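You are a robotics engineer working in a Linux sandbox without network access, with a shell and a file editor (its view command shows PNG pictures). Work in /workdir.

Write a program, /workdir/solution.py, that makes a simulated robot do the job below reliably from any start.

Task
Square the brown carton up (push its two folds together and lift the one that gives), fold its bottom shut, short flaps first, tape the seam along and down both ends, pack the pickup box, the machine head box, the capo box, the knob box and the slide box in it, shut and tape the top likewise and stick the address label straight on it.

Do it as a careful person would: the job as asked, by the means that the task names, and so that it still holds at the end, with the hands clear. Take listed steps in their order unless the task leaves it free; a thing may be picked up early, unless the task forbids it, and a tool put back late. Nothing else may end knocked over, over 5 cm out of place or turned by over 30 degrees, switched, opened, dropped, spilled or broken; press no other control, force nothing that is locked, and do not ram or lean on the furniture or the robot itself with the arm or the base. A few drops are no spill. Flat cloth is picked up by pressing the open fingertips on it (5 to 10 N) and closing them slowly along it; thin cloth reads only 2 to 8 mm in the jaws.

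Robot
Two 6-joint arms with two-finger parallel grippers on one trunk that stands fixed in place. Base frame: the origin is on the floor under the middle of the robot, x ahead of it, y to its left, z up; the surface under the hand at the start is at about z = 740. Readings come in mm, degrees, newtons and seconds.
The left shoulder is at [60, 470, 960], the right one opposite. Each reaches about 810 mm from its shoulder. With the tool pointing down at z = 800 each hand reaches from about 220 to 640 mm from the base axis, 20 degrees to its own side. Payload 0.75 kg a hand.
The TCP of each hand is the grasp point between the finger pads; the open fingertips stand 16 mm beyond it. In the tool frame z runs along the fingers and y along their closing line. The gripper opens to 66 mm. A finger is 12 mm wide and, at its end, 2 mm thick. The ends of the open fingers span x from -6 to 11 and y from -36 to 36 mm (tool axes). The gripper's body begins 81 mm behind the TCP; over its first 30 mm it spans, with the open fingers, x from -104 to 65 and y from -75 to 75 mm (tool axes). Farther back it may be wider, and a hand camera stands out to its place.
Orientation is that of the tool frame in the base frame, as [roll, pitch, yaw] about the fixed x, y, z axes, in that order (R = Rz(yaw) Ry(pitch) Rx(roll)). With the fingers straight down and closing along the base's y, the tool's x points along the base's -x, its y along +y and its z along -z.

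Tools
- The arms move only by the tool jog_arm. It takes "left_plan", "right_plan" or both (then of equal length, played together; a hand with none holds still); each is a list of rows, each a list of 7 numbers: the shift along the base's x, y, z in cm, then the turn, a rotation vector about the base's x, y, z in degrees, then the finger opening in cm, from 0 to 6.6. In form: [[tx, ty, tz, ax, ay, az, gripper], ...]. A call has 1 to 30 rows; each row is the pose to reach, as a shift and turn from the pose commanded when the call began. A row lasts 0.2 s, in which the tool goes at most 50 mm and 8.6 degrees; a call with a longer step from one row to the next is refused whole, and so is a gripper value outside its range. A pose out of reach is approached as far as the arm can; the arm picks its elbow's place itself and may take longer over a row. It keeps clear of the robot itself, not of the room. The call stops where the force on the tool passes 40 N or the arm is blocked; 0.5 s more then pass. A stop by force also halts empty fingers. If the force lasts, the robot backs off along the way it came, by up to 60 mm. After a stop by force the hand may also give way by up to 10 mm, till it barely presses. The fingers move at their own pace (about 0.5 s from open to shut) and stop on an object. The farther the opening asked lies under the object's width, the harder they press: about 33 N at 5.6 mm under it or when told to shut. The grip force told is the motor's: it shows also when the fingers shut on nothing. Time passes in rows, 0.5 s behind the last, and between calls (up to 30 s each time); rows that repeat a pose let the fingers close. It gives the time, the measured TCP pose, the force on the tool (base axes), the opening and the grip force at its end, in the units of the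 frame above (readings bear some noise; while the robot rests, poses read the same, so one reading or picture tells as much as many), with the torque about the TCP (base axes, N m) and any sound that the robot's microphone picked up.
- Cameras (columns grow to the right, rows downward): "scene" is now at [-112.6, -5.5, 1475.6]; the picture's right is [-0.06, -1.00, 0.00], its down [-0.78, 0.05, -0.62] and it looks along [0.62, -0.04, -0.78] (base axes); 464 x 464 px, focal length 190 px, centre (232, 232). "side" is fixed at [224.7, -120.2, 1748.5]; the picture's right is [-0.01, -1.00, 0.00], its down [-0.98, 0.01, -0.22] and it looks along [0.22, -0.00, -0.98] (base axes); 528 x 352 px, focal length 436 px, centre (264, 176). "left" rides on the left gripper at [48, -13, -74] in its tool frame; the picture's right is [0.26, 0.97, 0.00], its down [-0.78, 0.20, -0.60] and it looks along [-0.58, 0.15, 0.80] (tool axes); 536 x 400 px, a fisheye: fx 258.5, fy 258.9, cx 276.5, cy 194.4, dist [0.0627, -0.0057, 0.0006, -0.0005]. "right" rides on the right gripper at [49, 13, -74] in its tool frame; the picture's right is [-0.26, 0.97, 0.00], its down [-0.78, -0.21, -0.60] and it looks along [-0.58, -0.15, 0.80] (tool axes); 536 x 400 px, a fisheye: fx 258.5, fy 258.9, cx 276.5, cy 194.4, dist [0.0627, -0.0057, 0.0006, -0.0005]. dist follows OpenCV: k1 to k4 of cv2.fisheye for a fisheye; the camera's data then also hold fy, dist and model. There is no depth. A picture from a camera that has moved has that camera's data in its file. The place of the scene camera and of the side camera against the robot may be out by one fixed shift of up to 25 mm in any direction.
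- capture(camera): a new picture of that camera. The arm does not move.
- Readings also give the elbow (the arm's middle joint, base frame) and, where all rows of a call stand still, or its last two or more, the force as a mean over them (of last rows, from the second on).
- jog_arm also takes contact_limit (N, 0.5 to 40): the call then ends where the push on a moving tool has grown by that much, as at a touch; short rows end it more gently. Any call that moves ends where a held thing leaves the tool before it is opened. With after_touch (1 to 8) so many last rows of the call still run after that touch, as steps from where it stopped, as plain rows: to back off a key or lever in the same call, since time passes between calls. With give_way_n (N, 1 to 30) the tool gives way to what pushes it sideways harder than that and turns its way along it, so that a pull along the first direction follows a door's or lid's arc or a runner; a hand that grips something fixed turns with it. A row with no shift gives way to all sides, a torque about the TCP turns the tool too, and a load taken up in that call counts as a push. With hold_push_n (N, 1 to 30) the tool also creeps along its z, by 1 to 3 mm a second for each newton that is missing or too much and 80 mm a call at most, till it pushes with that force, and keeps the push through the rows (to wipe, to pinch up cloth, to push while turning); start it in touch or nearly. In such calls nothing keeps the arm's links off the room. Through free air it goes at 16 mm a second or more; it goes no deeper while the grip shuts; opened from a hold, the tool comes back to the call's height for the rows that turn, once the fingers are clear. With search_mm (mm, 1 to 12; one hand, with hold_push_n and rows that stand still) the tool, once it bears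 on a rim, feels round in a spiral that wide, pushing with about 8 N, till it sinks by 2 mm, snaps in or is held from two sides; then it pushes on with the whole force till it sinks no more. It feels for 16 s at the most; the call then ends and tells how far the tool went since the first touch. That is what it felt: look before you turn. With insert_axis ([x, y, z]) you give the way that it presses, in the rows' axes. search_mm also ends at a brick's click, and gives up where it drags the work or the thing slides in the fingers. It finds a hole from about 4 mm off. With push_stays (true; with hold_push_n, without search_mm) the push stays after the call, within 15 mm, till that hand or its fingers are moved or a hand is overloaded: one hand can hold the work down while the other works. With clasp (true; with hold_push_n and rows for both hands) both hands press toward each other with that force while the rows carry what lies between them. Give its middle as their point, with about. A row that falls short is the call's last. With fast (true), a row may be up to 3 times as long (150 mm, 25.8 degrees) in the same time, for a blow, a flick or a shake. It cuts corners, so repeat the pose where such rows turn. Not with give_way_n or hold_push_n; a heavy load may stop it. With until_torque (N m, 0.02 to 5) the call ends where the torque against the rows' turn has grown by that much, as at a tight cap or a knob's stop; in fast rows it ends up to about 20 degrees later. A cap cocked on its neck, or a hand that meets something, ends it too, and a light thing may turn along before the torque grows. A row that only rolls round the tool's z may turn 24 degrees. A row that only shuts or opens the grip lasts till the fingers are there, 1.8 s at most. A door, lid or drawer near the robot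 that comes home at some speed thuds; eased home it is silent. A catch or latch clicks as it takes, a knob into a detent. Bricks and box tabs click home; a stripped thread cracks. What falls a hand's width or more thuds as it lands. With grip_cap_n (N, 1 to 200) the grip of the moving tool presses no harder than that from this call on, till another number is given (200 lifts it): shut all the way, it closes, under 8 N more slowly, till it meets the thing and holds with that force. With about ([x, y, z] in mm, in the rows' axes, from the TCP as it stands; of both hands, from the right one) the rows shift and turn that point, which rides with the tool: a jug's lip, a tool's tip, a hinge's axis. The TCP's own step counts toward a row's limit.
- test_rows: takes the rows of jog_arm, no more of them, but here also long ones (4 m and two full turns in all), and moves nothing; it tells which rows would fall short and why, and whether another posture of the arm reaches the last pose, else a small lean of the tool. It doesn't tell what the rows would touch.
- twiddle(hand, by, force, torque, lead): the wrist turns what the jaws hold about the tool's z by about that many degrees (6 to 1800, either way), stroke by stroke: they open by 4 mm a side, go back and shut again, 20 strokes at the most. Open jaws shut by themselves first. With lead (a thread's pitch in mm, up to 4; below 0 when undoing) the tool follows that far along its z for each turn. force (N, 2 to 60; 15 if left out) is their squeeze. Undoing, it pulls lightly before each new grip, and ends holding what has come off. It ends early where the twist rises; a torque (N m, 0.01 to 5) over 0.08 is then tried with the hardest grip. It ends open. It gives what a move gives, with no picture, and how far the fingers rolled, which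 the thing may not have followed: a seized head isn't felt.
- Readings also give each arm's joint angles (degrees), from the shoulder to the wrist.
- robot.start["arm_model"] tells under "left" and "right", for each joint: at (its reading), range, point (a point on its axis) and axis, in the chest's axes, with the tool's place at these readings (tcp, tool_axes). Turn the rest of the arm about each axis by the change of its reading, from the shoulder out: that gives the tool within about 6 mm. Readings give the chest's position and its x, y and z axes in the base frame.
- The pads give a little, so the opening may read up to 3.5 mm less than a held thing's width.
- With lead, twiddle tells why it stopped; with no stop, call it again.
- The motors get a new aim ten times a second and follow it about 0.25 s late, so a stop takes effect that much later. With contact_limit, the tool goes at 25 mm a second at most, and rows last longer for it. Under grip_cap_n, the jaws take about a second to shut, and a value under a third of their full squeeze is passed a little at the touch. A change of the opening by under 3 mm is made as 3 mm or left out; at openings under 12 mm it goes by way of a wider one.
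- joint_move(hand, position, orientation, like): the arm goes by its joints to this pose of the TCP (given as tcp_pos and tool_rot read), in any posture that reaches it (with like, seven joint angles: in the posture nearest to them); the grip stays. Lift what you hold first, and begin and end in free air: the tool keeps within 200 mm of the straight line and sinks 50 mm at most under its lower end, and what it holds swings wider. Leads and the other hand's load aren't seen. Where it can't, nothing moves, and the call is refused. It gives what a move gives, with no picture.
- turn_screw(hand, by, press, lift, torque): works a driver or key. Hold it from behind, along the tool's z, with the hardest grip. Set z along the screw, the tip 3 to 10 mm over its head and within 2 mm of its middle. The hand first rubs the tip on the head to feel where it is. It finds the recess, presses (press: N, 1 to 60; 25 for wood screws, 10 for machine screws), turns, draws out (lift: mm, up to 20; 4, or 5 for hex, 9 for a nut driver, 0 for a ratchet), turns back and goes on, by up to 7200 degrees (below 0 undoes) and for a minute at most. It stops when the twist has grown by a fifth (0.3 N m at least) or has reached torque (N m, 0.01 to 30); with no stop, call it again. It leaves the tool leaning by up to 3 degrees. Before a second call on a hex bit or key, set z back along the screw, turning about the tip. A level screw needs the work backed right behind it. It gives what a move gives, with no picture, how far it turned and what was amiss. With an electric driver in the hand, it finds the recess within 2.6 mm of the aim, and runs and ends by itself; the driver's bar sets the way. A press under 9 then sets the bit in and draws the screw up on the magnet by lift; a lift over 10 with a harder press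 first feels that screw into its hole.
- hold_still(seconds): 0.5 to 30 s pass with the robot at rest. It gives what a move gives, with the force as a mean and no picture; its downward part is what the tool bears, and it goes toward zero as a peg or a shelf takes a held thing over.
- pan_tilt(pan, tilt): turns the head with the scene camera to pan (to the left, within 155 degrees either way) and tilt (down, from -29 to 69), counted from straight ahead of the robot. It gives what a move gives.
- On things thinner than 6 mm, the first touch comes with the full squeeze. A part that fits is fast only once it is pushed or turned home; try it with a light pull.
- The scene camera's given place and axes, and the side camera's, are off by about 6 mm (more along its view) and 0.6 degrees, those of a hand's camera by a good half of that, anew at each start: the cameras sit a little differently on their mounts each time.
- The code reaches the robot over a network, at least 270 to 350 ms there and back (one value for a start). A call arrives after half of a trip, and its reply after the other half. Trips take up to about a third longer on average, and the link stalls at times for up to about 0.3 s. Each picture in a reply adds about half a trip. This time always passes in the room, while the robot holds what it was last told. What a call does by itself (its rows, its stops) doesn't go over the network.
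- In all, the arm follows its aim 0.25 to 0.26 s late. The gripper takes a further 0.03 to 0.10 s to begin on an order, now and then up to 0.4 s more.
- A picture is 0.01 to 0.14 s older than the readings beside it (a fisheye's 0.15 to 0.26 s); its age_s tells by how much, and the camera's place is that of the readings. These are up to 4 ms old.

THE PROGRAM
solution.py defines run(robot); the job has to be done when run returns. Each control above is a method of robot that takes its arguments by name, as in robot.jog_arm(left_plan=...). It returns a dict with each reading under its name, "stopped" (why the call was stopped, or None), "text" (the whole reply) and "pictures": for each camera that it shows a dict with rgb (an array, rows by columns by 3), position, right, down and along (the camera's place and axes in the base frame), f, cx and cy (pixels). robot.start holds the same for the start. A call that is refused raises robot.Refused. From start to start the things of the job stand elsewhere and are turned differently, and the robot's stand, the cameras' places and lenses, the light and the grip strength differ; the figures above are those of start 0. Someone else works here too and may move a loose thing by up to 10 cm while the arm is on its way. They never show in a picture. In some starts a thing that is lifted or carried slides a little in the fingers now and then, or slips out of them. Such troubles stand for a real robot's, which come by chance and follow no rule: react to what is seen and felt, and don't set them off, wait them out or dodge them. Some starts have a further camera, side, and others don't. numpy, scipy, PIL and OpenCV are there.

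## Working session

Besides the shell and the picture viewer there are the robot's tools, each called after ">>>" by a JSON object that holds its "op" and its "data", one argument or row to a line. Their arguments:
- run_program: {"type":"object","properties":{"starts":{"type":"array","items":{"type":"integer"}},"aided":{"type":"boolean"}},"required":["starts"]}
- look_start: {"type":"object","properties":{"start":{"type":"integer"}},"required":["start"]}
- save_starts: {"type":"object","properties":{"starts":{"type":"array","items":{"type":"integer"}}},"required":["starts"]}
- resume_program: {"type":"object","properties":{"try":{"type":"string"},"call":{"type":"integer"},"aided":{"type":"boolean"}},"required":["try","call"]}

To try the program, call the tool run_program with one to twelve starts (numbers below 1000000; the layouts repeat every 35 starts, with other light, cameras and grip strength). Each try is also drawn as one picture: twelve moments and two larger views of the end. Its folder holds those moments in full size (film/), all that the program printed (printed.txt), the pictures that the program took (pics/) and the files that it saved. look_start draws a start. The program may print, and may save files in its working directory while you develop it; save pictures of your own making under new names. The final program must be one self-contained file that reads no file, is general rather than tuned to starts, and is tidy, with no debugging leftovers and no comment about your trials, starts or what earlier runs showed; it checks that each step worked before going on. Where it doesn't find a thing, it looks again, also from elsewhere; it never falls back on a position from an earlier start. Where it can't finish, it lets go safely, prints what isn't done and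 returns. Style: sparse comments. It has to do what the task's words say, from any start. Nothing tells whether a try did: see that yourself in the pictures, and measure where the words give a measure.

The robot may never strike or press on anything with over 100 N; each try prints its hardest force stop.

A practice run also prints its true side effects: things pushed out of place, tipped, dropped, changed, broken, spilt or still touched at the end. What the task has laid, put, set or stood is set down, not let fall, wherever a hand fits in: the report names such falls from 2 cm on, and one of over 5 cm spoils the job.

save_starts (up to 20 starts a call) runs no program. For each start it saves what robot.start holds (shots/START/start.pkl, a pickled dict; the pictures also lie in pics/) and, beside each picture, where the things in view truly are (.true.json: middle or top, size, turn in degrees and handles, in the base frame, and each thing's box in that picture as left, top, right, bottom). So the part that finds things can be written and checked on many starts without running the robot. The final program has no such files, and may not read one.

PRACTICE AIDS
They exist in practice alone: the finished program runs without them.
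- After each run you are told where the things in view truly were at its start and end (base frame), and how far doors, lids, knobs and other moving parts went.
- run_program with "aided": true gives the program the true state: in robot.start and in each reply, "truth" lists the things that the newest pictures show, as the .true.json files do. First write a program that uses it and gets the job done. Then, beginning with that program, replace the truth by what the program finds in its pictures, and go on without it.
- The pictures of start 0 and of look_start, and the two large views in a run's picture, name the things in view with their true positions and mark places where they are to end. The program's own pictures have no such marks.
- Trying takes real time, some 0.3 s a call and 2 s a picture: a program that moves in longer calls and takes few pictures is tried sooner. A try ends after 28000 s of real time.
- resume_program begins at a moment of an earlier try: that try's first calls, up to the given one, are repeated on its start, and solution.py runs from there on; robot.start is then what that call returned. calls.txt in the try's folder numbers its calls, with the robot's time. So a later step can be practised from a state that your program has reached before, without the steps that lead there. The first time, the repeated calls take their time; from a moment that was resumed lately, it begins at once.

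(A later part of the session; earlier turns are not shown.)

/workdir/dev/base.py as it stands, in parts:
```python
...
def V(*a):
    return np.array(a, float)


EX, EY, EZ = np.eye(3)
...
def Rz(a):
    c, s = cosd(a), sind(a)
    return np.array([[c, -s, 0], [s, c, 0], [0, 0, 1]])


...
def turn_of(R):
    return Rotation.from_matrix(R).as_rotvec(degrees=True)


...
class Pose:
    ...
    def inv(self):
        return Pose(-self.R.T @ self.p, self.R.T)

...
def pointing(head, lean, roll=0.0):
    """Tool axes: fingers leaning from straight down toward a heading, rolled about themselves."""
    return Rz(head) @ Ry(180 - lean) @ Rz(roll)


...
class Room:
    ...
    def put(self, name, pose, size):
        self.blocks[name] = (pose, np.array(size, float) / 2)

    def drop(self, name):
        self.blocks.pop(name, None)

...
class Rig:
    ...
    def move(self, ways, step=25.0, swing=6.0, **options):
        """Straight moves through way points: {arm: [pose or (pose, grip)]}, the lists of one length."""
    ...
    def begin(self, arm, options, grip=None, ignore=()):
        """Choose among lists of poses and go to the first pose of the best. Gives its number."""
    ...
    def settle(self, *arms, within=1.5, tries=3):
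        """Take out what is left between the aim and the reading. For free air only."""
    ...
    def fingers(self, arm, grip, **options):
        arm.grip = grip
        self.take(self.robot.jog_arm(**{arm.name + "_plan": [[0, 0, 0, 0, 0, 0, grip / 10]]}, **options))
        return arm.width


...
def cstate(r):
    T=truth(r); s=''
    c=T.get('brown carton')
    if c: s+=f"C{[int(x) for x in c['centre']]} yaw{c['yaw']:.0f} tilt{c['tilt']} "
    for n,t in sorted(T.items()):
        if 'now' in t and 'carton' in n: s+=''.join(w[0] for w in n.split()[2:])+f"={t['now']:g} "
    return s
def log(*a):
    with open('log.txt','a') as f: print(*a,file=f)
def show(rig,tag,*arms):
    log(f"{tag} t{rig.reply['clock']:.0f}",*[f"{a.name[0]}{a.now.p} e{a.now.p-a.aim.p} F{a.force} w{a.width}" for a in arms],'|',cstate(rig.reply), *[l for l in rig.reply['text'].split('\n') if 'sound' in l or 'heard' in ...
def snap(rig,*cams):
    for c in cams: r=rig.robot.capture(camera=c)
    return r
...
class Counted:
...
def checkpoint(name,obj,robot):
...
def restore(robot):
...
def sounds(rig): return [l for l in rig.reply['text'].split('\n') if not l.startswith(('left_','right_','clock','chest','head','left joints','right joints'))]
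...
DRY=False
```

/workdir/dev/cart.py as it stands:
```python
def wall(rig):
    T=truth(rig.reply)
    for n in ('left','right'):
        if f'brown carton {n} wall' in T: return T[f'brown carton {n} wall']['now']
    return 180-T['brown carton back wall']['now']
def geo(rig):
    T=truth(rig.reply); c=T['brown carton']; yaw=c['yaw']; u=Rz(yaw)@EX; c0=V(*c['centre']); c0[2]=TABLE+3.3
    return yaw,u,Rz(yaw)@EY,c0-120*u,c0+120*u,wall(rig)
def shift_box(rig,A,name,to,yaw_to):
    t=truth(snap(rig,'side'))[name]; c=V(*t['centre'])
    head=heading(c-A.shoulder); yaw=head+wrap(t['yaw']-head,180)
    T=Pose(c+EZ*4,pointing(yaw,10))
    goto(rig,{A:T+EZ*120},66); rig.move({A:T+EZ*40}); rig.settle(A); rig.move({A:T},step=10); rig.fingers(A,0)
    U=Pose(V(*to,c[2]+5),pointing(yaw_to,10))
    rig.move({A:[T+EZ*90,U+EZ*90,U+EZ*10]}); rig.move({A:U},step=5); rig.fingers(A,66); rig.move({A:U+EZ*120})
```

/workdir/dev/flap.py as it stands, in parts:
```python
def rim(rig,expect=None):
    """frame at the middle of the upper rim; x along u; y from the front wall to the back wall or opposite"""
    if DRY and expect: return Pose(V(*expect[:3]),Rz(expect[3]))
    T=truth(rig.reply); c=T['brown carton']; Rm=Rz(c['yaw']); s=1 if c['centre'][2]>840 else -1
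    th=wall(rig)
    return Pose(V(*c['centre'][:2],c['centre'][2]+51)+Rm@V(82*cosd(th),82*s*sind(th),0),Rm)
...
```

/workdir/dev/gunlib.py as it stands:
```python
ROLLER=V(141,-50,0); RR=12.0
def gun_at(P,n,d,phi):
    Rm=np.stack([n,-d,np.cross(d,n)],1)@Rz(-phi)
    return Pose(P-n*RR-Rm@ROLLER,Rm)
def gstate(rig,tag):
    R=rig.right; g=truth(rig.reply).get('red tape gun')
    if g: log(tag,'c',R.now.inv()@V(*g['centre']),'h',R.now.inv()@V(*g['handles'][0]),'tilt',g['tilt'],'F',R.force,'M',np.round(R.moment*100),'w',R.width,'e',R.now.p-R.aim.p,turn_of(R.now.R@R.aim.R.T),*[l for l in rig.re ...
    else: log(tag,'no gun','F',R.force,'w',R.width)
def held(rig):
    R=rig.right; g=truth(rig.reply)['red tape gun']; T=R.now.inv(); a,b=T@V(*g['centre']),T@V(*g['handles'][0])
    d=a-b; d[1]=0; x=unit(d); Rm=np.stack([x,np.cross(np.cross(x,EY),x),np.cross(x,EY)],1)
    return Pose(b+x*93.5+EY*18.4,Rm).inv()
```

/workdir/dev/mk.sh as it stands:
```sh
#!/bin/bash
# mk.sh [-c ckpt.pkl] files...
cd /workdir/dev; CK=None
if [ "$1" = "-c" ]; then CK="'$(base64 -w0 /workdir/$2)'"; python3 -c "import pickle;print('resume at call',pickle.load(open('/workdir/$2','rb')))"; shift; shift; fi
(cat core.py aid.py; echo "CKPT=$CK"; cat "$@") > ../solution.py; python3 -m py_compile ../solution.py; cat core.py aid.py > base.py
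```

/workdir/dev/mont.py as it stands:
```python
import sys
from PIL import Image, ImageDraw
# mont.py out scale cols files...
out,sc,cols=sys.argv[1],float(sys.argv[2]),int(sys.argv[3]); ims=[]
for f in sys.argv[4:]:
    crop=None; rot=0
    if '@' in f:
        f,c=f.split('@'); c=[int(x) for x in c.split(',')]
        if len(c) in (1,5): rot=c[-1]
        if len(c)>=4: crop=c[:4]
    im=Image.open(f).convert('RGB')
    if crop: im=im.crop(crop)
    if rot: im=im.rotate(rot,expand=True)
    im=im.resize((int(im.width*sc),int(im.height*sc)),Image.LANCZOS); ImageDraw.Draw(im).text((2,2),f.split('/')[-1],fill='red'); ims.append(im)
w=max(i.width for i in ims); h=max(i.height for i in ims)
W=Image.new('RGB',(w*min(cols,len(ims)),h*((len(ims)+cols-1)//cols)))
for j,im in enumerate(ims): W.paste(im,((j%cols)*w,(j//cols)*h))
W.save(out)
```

```bash
cd /workdir && grep -l "gun_at\|tape gun" dev/e*.py; for f in e9 e10; do echo "--- $f"; cat dev/$f.py; done; ls -t v | head -40 | tr '\n' ' '; ls runs/01[4-9]*/pics | tr '\n' ' ' | sed 's/[0-9]*_[a-z]*.json//g'
```

```text
dev/e10.py
dev/e11.py
dev/e12.py
--- e9
def run(robot):
    robot=Counted(robot); rig=restore(robot); L,R=rig.arms
    rig.move({R:R.aim+(-EZ*9+Rz(-70)@EX*5)},step=4); snap(rig,'side','left'); show(rig,'firm',R)
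    yaw,u,v,A,B,th0=geo(rig)
    H=A-52*v+EZ*75
    RF=pointing(yaw+55,68,0)
    def fl(a,r=55,off=7): return tip(H+r*(-v*cosd(a)+u*sind(a))+off*(-u*cosd(a)-v*sind(a)),RF)
    pre=fl(-25)+(-u*30+EZ*120)
    q=start_for(L,[pre,fl(-25),fl(0),fl(45),fl(90),fl(135)]); log(q)
    rig.swing({L:q}); rig.move({L:[fl(-25)+(-u*20),fl(-15)]}); snap(rig,'left')
    now=-15
    for top in (45,90,115,135):
        rig.move({L:[fl(a) for a in np.linspace(now,top,8)]},step=8); show(rig,f'flap{top}',L,R)
        if top>=90: snap(rig,'left'); checkpoint(f'f{top}',rig,robot)
        now=max(top-85,-10)
        rig.move({L:[fl(a) for a in np.linspace(top,now,8)]},step=8); show(rig,f'  back{now}')
    snap(rig,'left','side')
    checkpoint('c',rig,robot)
    rig.move({R:R.aim+(u*12+EZ*6)},step=4); show(rig,'ease',R)
    rig.move({R:R.aim+(u*20+EZ*10)},step=4); show(rig,'ease',R)
    rig.move({R:R.aim+(u*40+EZ*20)},step=4); show(rig,'off',R); snap(rig,'left')
--- e10
u=Rz(-72)@EX; c=V(449,-114,752.5)
def run(robot):
    robot=Counted(robot); rig=Rig(robot); L,R=rig.arms; cal20(rig)
    hold=Pose(V(-60,-18.4,0),pointing(0,58))
    at=lambda s,h,phi: gun_at(c+u*s+EZ*h,-EZ,-u,phi)@hold
    av=[R.balls(R.ik(at(s,h,-30),R.q)) for s in (130,180,230) for h in (0,70)]
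    goto(rig,{R:Pose(V(480,-500,950),pointing(7,30)),L:view(L,c+u*170+EZ*10,V(0.1,-0.9,-0.3),270,780,av)})
    g=truth(snap(rig,'right')).get('red tape gun') or dict(centre=[584,-495,769],yaw=7)
    G=Pose(g['centre'],Rz(g['yaw']))
    T=G@hold
    goto(rig,{R:T+EZ*60},55); rig.settle(R)
    rig.move({R:T},step=10)
    rig.fingers(R,0); gstate(rig,'shut')
    R.load=0.5
    rig.move({R:T+EZ*80},step=8); gstate(rig,'lift')
    rig.move({R:T+EZ*200}); gstate(rig,'lift2')
    goto(rig,{R:at(230,80,-30)}); rig.move({R:at(230,25,-30)}); rig.settle(R); gstate(rig,'over')
    snap(rig,'left')
    checkpoint('a',rig,robot)
    for h in (5,0,-5,-10):
        rig.move({R:at(230,h,-30)},step=4); gstate(rig,f'h{h}')
    snap(rig,'left')
    for s in (210,190,160,130):
        rig.move({R:at(s,-10,-30)},step=5); gstate(rig,f's{s}'); log(cstate(rig.reply)[:30],sounds(rig))
    snap(rig,'left')
    checkpoint('b',rig,robot)
    rig.move({R:at(125,30,-30)},step=5); gstate(rig,'up'); log(cstate(rig.reply)[:30],sounds(rig)); snap(rig,'left')
    rig.move({R:at(160,70,-30)},step=5); gstate(rig,'back'); log(cstate(rig.reply)[:30],sounds(rig)); snap(rig,'left')
    rig.move({R:at(210,70,-30)},step=5); gstate(rig,'back'); log(cstate(rig.reply)[:30],sounds(rig)); snap(rig,'left')
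a.png b.png all1.png all0.png s0_right.png s0_left.png s0_side.png s0_scene.png runs/014_start20/pics:  000_left.png  000_right.png  000_scene.png  000_side.png  002_right.png  008_right.png  011_right.png  017_scene.png  018_right.png  020_scene.png  021_right.png  023_scene.png  024_right.png  026_scene.png  027_right.png  runs/015_start20/pics:  029_right.png  030_side.png  041_left.png  120_left.png  124_right.png  194_right.png  runs/016_start20/pics:  000_left.png  000_right.png  000_scene.png  000_side.png  002_right.png  017_left.png  023_left.png  029_left.png  032_left.png  034_left.png  037_left.png  runs/017_start20/pics:  000_left.png  000_right.png  000_scene.png  000_side.png  003_right.png  019_left.png  025_left.png  032_left.png  034_left.png  037_left.png  039_left.png  runs/018_start20/pics:  020_left.png  026_left.png  031_left.png  034_left.png  035_side.png  runs/019_start20/pics:  021_left.png  031_left.png  039_left.png  042_left.png  043_side.png 
```

```bash
cd /workdir && cat dev/e11.py dev/e12.py; python3 dev/mont.py v/a.png 1 3 runs/017_start20/pics/003_right.png runs/017_start20/pics/019_left.png runs/017_start20/pics/032_left.png runs/019_start20/pics/021_left.png runs/019_start20/pics/031_left.png runs/019_start20/pics/042_left.png; ls runs/01[0-3]*/pics | tr '\n' ' ' | sed 's/[0-9]*_[a-z]*.json//g'
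```

```text
def wander(rig,robot,A,name,n,rng,zmin,out):
    for i in range(n):
        for k in range(100000):
            q=A.q+rng.uniform(-1,1,6)*(V(25,20,30,70,50,70) if i%3 else V(4,3,4,8,8,10))
            if np.any(q<Q_LOW+8) or np.any(q>Q_HIGH-8): continue
            ok=True
            for t in (0.33,0.66,1):
                p,e,w,_=A.chain(A.q+(q-A.q)*t)
                if not((zmin if t==1 else zmin-60)<p.p[2]<1250 and 280<p.p[0]<580 and 60<A.side*p.p[1]<620 and w[2]>930 and np.linalg.norm(w-A.shoulder)<590 and np.linalg.norm(p.p-e)>330): ok=False
            if ok: break
        rig.swing({A:q})
        t=truth(rig.reply).get(name)
        out.append(dict(h=A.name,name=name,q=A.q_now,cmd=A.q,raw=(A.raw.p,A.raw.R),t=t,F=A.force,M=A.moment,stop=rig.reply['stopped']))
        pickle.dump(out,open('data.pkl','wb'))
def run(robot):
    robot=Counted(robot); rig=restore(robot); L,R=rig.arms
    rng=np.random.default_rng(2); out=[]
    t=truth(snap(rig,'side'))['capo box']; c=V(*t['centre'])
    head=heading(c-L.shoulder); yaw=head+wrap(t['yaw']-head,180)
    T=Pose(c+EZ*3,pointing(yaw,10))
    goto(rig,{L:T+EZ*100}); rig.move({L:T+EZ*40}); rig.settle(L); rig.move({L:T},step=10); rig.fingers(L,0); log(L.width)
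    rig.move({L:T+EZ*200}); snap(rig,'left')
    wander(rig,robot,L,'capo box',60,rng,930,out)
    snap(rig,'left')
    goto(rig,{L:Pose(V(300,550,1050),pointing(0,0))})
    snap(rig,'right')
    wander(rig,robot,R,'red tape gun',60,rng,1060,out)
    snap(rig,'right')
u=Rz(-72)@EX; v=Rz(-72)@EY; c=V(449,-114,752.5)
def run(robot):
    robot=Counted(robot); rig=restore(robot); L,R=rig.arms
    hold=held(rig)
    rig.move({L:L.aim+EZ*60}); goto(rig,{L:Pose(V(350,400,1000),pointing(-20,20))})
    rig.move({R:R.aim+EZ*60})
    for name,P,d,phi,ln in (('end',c-u*40+v*35-EZ*3,-v,-10,120),('flap',c+u*260-v*112,-u,-25,140),('back',c+u*100,-u,-25,-100)):
        at=lambda s,h: gun_at(P+d*s+EZ*h,-EZ,d,phi)@hold
        q=start_for(R,[at(0,80),at(0,-20),at(ln,-20),at(ln,60)]); log(name,q)
        rig.swing({R:q})
        rig.move({R:[at(0,10)]}); rig.move({R:at(0,-18)},step=4); rig.take(robot.hold_still(seconds=2)); gstate(rig,'press')
        rig.move({R:at(ln,-18)},step=5); gstate(rig,'drawn'); log(sounds(rig))
        rig.move({R:at(ln,50)},step=5); gstate(rig,'up'); log(cstate(rig.reply)); snap(rig,'side','scene')
runs/010_start20/pics:  000_left.png  000_right.png  000_scene.png  000_side.png  020_side.png  028_side.png  runs/010_start55/pics:  000_left.png  000_right.png  000_scene.png  000_side.png  024_side.png  033_side.png  runs/011_start20/pics:  039_side.png  054_side.png  runs/012_start20/pics:  055_side.png  090_side.png  runs/013_start20/pics:  092_side.png 
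```

View /workdir/v/a.png

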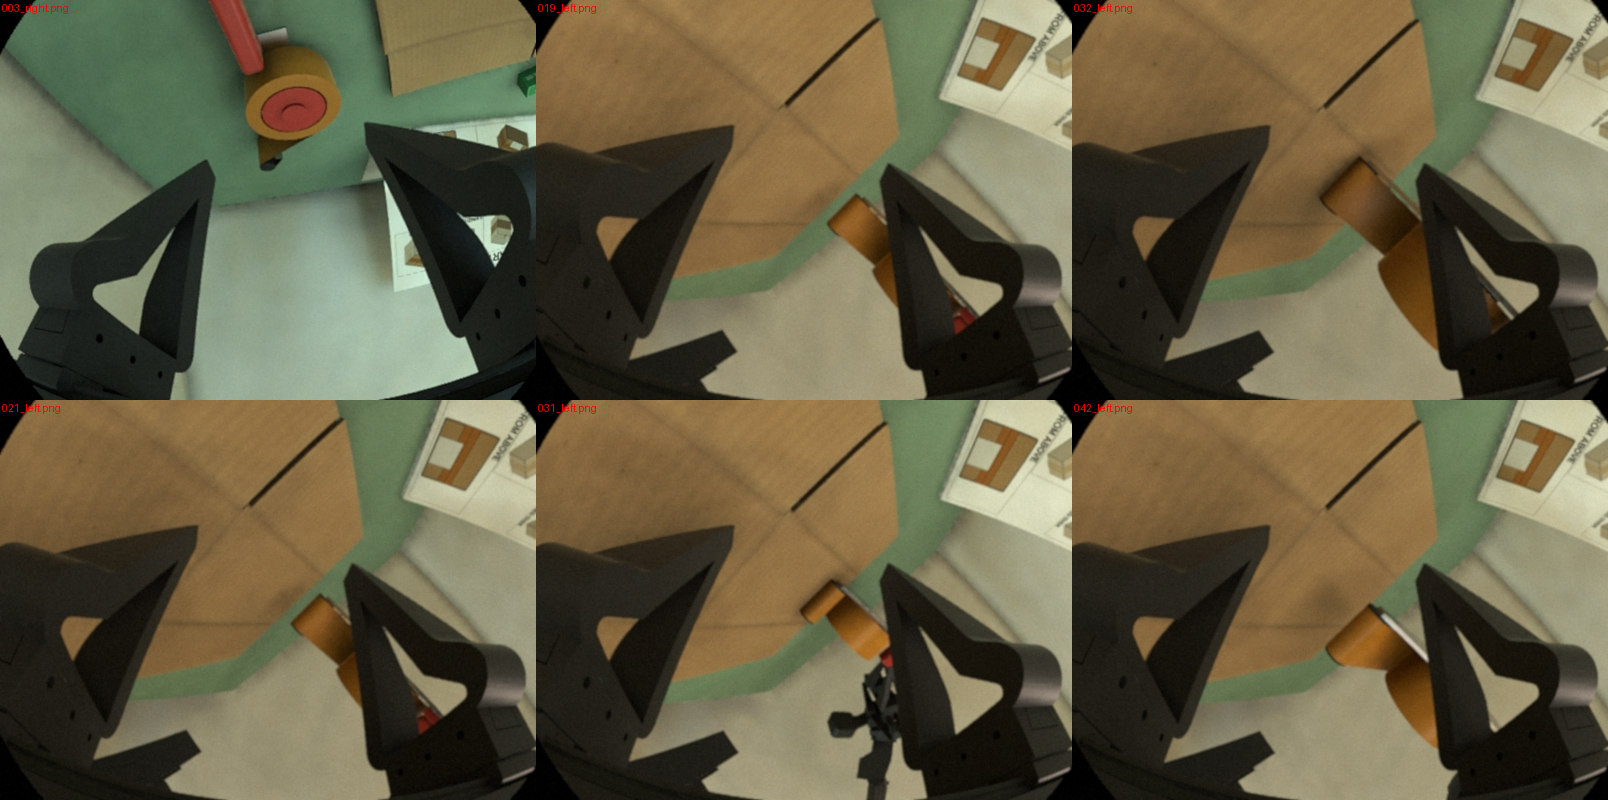

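```bash
cd /workdir && ls runs/00[3-6]*/pics | tr '\n' ' ' | sed 's/[0-9]*_[a-z]*.json//g'; echo; cat dev/e1.py dev/e2.py | cut -c1-200; cat dev/mont.py; cat dev/ortho.py
```

```text
runs/003_start0/pics:  000_left.png  000_right.png  000_scene.png  000_side.png  002_right.png  003_left.png  006_right.png  007_left.png  runs/004_start0/pics:  000_left.png  000_right.png  000_scene.png  000_side.png  003_right.png  006_right.png  008_right.png  011_right.png  013_right.png  016_right.png  018_right.png  022_right.png  025_right.png  runs/005_start5/pics:  000_left.png  000_right.png  000_scene.png  000_side.png  013_right.png  118_left.png  runs/006_start20/pics:  000_left.png  000_right.png  000_scene.png  000_side.png 
def run(robot):
    b=Bot(robot)
    print([a for a in dir(robot) if not a.startswith('_')])
    t=time.time()
    r=b.move(right=(V(520,-230,960),frame([0.5,0.2,-0.4],y=[0,1,0])),left=(V(400,90,900),frame([0.2,0,-1],y=[0,1,0])))
    print(time.time()-t); print(r['text']); print(r.keys(), r['pictures'].keys()); print(b.cmd)
    t=time.time()
    r=robot.capture(camera='right'); print(time.time()-t); print(r['text']); print(r.keys())
    r=robot.capture(camera='left')
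    r=b.move(right=(V(540,-200,900),frame([1,0.1,-0.1],y=[0,1,0])@rotv([0,0,1],180)),left=(V(430,130,800),frame([0.5,-0.3,-0.4],y=[0,1,0])))
    print(r['text'])
    robot.capture(camera='right');robot.capture(camera='left')
    r=robot.test_rows(right_plan=[[50,0,0,0,0,0,6.6]]); print(r)
def run(robot):
    b=Bot(robot)
    def see(t,al,d,up):
        p,R=look('right',V(*t),al,d,up)
        b.move(right=(p+V(0,0,0),R)); print(p,b.pose('right')[0]); robot.capture(camera='right')
    b.move(right=(V(450,-500,1000),frame([0,0,-1],y=[0,1,0])))
    see((545,-661,769),(0.2,0,-1),170,(1,0,0))
    see((600,-661,769),(0.4,-0.5,-0.7),170,(0,0,1))
    see((600,-671,769),(0.45,0,-0.9),150,(1,0,0))
    see((600,-661,769),(0.4,0.5,-0.7),170,(0,0,1))
    see((480,-661,769),(0.3,0.5,-0.7),190,(0,0,1))
    see((410,-661,769),(0.2,0,-1),180,(1,0,0))
    see((470,-661,769),(0.1,-0.7,-0.7),190,(0,0,1))
    b.move(right=(V(450,-400,1000),frame([0,0,-1],y=[0,1,0])))
    see((740,-190,900),(1,0.1,-0.4),190,(0,0,1))
    see((720,-220,830),(1,0.1,-0.5),170,(0,0,1))
import sys
from PIL import Image, ImageDraw
# mont.py out scale cols files...
out,sc,cols=sys.argv[1],float(sys.argv[2]),int(sys.argv[3]); ims=[]
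for f in sys.argv[4:]:
    crop=None; rot=0
    if '@' in f:
        f,c=f.split('@'); c=[int(x) for x in c.split(',')]
        if len(c) in (1,5): rot=c[-1]
        if len(c)>=4: crop=c[:4]
    im=Image.open(f).convert('RGB')
    if crop: im=im.crop(crop)
    if rot: im=im.rotate(rot,expand=True)
    im=im.resize((int(im.width*sc),int(im.height*sc)),Image.LANCZOS); ImageDraw.Draw(im).text((2,2),f.split('/')[-1],fill='red'); ims.append(im)
w=max(i.width for i in ims); h=max(i.height for i in ims)
W=Image.new('RGB',(w*min(cols,len(ims)),h*((len(ims)+cols-1)//cols)))
for j,im in enumerate(ims): W.paste(im,((j%cols)*w,(j//cols)*h))
W.save(out)
from base import *
import sys,pickle
from PIL import Image
ims=[]
for n in sys.argv[1:]:
    st=pickle.load(open(f'/workdir/shots/{n}/start.pkl','rb'))
    y,x=np.meshgrid(np.arange(900,-900,-2.4),np.arange(900,100,-2.4))
    pts=np.stack([x,y,np.full_like(x,745)],-1); o=None
    for k in ('scene','side'):
        c=Camera(st['pictures'][k]); m=c.project(pts).astype(np.float32)
        im=cv2.remap(np.array(c.rgb),m[...,0],m[...,1],cv2.INTER_CUBIC); ok=cv2.remap(np.ones(c.rgb.shape[:2],np.uint8),m[...,0],m[...,1],cv2.INTER_NEAREST)>0
        o=im if o is None else np.where(ok[...,None],im,o)
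    o=o.copy()
    for g in range(-800,801,200): o[::4,int((900-g)/2.4)]=(255,255,255) if g else (255,0,0)
    for g in range(200,801,200): o[int((900-g)/2.4),::4]=(255,255,255)
    cv2.putText(o,n,(5,20),0,0.7,(255,0,0),2); ims.append(o)
Image.fromarray(np.vstack([np.hstack(ims[i:i+2]) for i in range(0,len(ims),2)])).save('/workdir/v/a.png')
```

```bash
cd /workdir && P=runs/004_start0/pics; python3 dev/mont.py v/a.png 1.6 3 $P/003_right.png@100,0,420,260 $P/006_right.png@100,0,420,260 $P/008_right.png@100,0,420,260 $P/011_right.png@100,0,420,260 $P/013_right.png@100,0,420,260 $P/025_right.png@100,0,420,260
```

```text
(no output)
```

View /workdir/v/a.png

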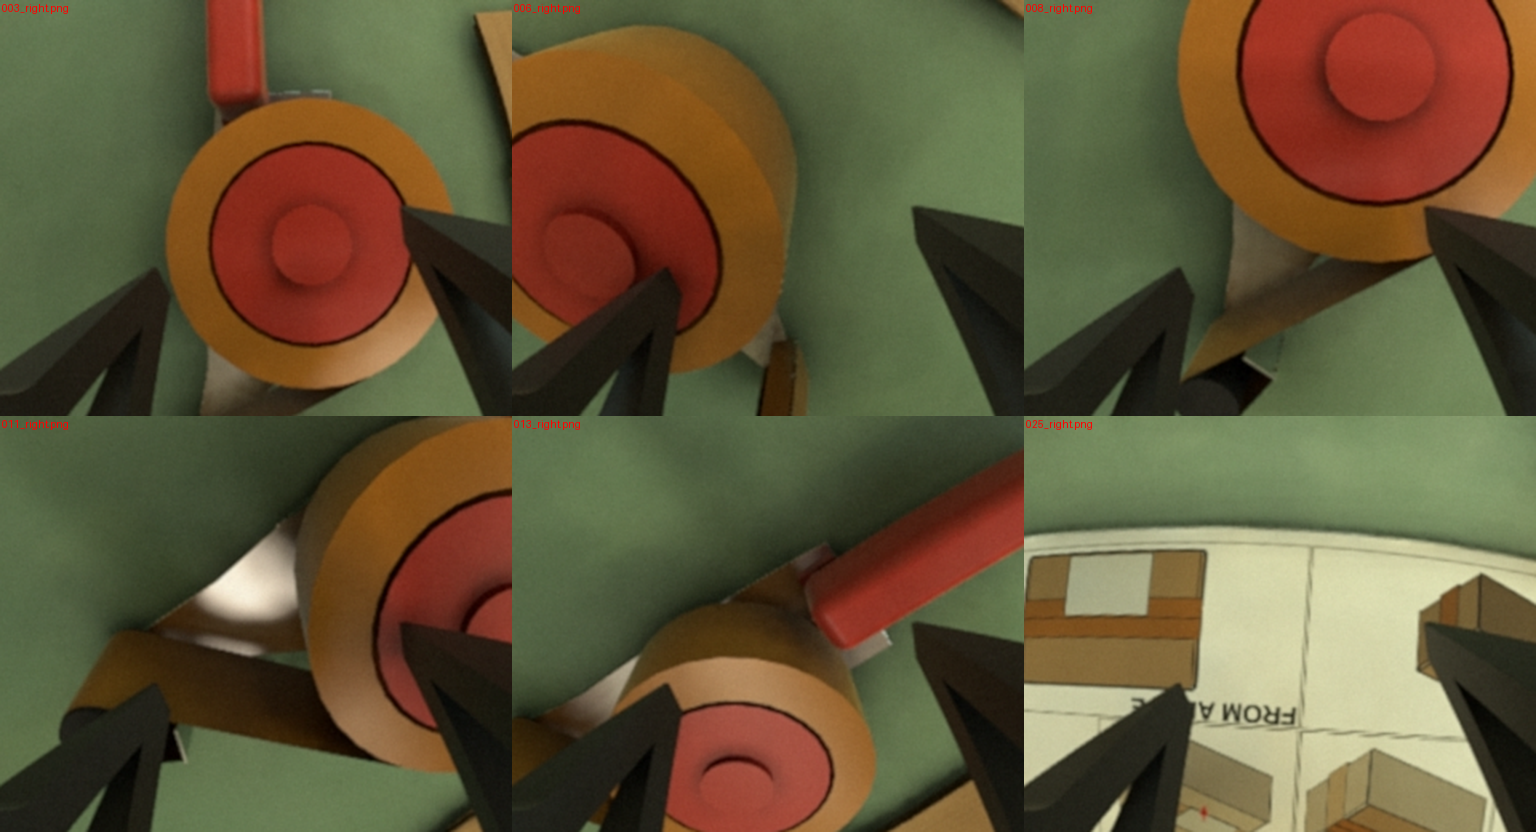

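```bash
cd /workdir && cat > dev/e26.py <<'EOF'
def run(robot):
    robot=Counted(robot); rig=restore(robot); L,R=rig.arms
    rig.move({L:L.aim+-EZ*7},step=4); show(rig,'firm',L)
    F=rim(rig); rig.room.put('carton',F+-EZ*90,(252,172,190))
    G=Pose((584,-495,769),Rz(7))
    hold=Pose(V(-60,-18.4,0),pointing(0,58)); T=G@hold
    rig.begin(R,[[T+EZ*70,T,T+EZ*250]],55,('gun',)); rig.room.drop('gun'); rig.settle(R)
    rig.move({R:T},step=10); snap(rig,'right')
    rig.fingers(R,0); gstate(rig,'shut')
    R.load=0.5
    rig.move({R:T+EZ*80},step=8); gstate(rig,'lift')
    rig.move({R:T+EZ*250}); gstate(rig,'lift2'); snap(rig,'right')
    if not DRY: hold=held(rig)
    log('hold',hold.p,turn_of(hold.R@pointing(0,58).T))
    R.cargo=np.array([[*(hold.inv()@V(*p)),r] for *p,r in ((25,7,0,62),(141,-50,0,30),(90,-30,0,35),(-130,-18,0,20))])
    u=F.R[:,0]
    at=lambda x,z,phi: gun_at(F@V(x,0,z-12),-EZ,-u,phi)@hold
    way=[at(160,40,12),at(160,-48,12),at(136,-48,12),at(136,10,12),at(0,10,12)]
    rig.begin(R,[way],None,('carton',)); rig.move({R:way[1]}); rig.settle(R); gstate(rig,'before'); snap(rig,'scene','right')
    checkpoint('gun',rig,robot)
    for x in (145,138,132,126,120):
        rig.move({R:at(x,-48,12)},step=4); gstate(rig,f'x{x}')
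    log(cstate(rig.reply)); snap(rig,'scene')
    for x,z in ((120,-35),(120,-20),(120,-8),(119,2),(112,5),(100,4),(80,4),(60,4),(30,4)):
        rig.move({R:at(x,z,12)},step=4); gstate(rig,f'x{x} z{z}'); log('   ',cstate(rig.reply),sounds(rig))
    snap(rig,'scene','side','right','left')
    checkpoint('laid',rig,robot)
EOF
dev/mk.sh -c runs/039_start20/ck_span.pkl flap.py cart.py gunlib.py e26.py && python3 dev/dry.py 20
```

```text
resume at call 180
dry ok, clock 398
```

```bash
cd /workdir; ls; ls dev; cat dev/e26.py; wc -l dev/*.py
```

```text
__pycache__
dev
pics
runs
shots
solution.py
start0
v
aid.py
an1.py
an2.py
an3.py
an4.py
an5.py
an6.py
an7.py
an8.py
base.py
cam.py
cart.py
ck.py
clasp.py
core.py
dry.py
e1.py
e10.py
e11.py
e12.py
e13.py
e14.py
e15.py
e16.py
e17.py
e18.py
e19.py
e2.py
e20.py
e21.py
e22.py
e23.py
e24.py
e25.py
e26.py
e3.py
e4.py
e5.py
e6.py
e7.py
e8.py
e9.py
flap.py
gunlib.py
kin.py
lib0.py
mk.sh
mont.py
ortho.py
p.sh
pics.sh
q.sh
def run(robot):
    robot=Counted(robot); rig=restore(robot); L,R=rig.arms
    rig.move({L:L.aim+-EZ*7},step=4); show(rig,'firm',L)
    F=rim(rig); rig.room.put('carton',F+-EZ*90,(252,172,190))
    G=Pose((584,-495,769),Rz(7))
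    hold=Pose(V(-60,-18.4,0),pointing(0,58)); T=G@hold
    rig.begin(R,[[T+EZ*70,T,T+EZ*250]],55,('gun',)); rig.room.drop('gun'); rig.settle(R)
    rig.move({R:T},step=10); snap(rig,'right')
    rig.fingers(R,0); gstate(rig,'shut')
    R.load=0.5
    rig.move({R:T+EZ*80},step=8); gstate(rig,'lift')
    rig.move({R:T+EZ*250}); gstate(rig,'lift2'); snap(rig,'right')
    if not DRY: hold=held(rig)
    log('hold',hold.p,turn_of(hold.R@pointing(0,58).T))
    R.cargo=np.array([[*(hold.inv()@V(*p)),r] for *p,r in ((25,7,0,62),(141,-50,0,30),(90,-30,0,35),(-130,-18,0,20))])
    u=F.R[:,0]
    at=lambda x,z,phi: gun_at(F@V(x,0,z-12),-EZ,-u,phi)@hold
    way=[at(160,40,12),at(160,-48,12),at(136,-48,12),at(136,10,12),at(0,10,12)]
    rig.begin(R,[way],None,('carton',)); rig.move({R:way[1]}); rig.settle(R); gstate(rig,'before'); snap(rig,'scene','right')
    checkpoint('gun',rig,robot)
    for x in (145,138,132,126,120):
        rig.move({R:at(x,-48,12)},step=4); gstate(rig,f'x{x}')
    log(cstate(rig.reply)); snap(rig,'scene')
    for x,z in ((120,-35),(120,-20),(120,-8),(119,2),(112,5),(100,4),(80,4),(60,4),(30,4)):
        rig.move({R:at(x,z,12)},step=4); gstate(rig,f'x{x} z{z}'); log('   ',cstate(rig.reply),sounds(rig))
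    snap(rig,'scene','side','right','left')
    checkpoint('laid',rig,robot)
    90 dev/aid.py
    10 dev/an1.py
     8 dev/an2.py
    22 dev/an3.py
    29 dev/an4.py
    18 dev/an5.py
    38 dev/an6.py
    12 dev/an7.py
    46 dev/an8.py
   568 dev/base.py
    24 dev/cam.py
    15 dev/cart.py
     8 dev/ck.py
    22 dev/clasp.py
   478 dev/core.py
    48 dev/dry.py
    13 dev/e1.py
    29 dev/e10.py
    28 dev/e11.py
    13 dev/e12.py
    14 dev/e13.py
    31 dev/e14.py
    15 dev/e15.py
    28 dev/e16.py
    27 dev/e17.py
    13 dev/e18.py
    20 dev/e19.py
    16 dev/e2.py
    11 dev/e20.py
    37 dev/e21.py
    24 dev/e22.py
    44 dev/e23.py
    57 dev/e24.py
    67 dev/e25.py
    27 dev/e26.py
    41 dev/e3.py
    31 dev/e4.py
    22 dev/e5.py
    20 dev/e6.py
    12 dev/e7.py
    21 dev/e8.py
    21 dev/e9.py
    52 dev/flap.py
    12 dev/gunlib.py
    32 dev/kin.py
    48 dev/lib0.py
    18 dev/mont.py
    17 dev/ortho.py
  2297 total
```

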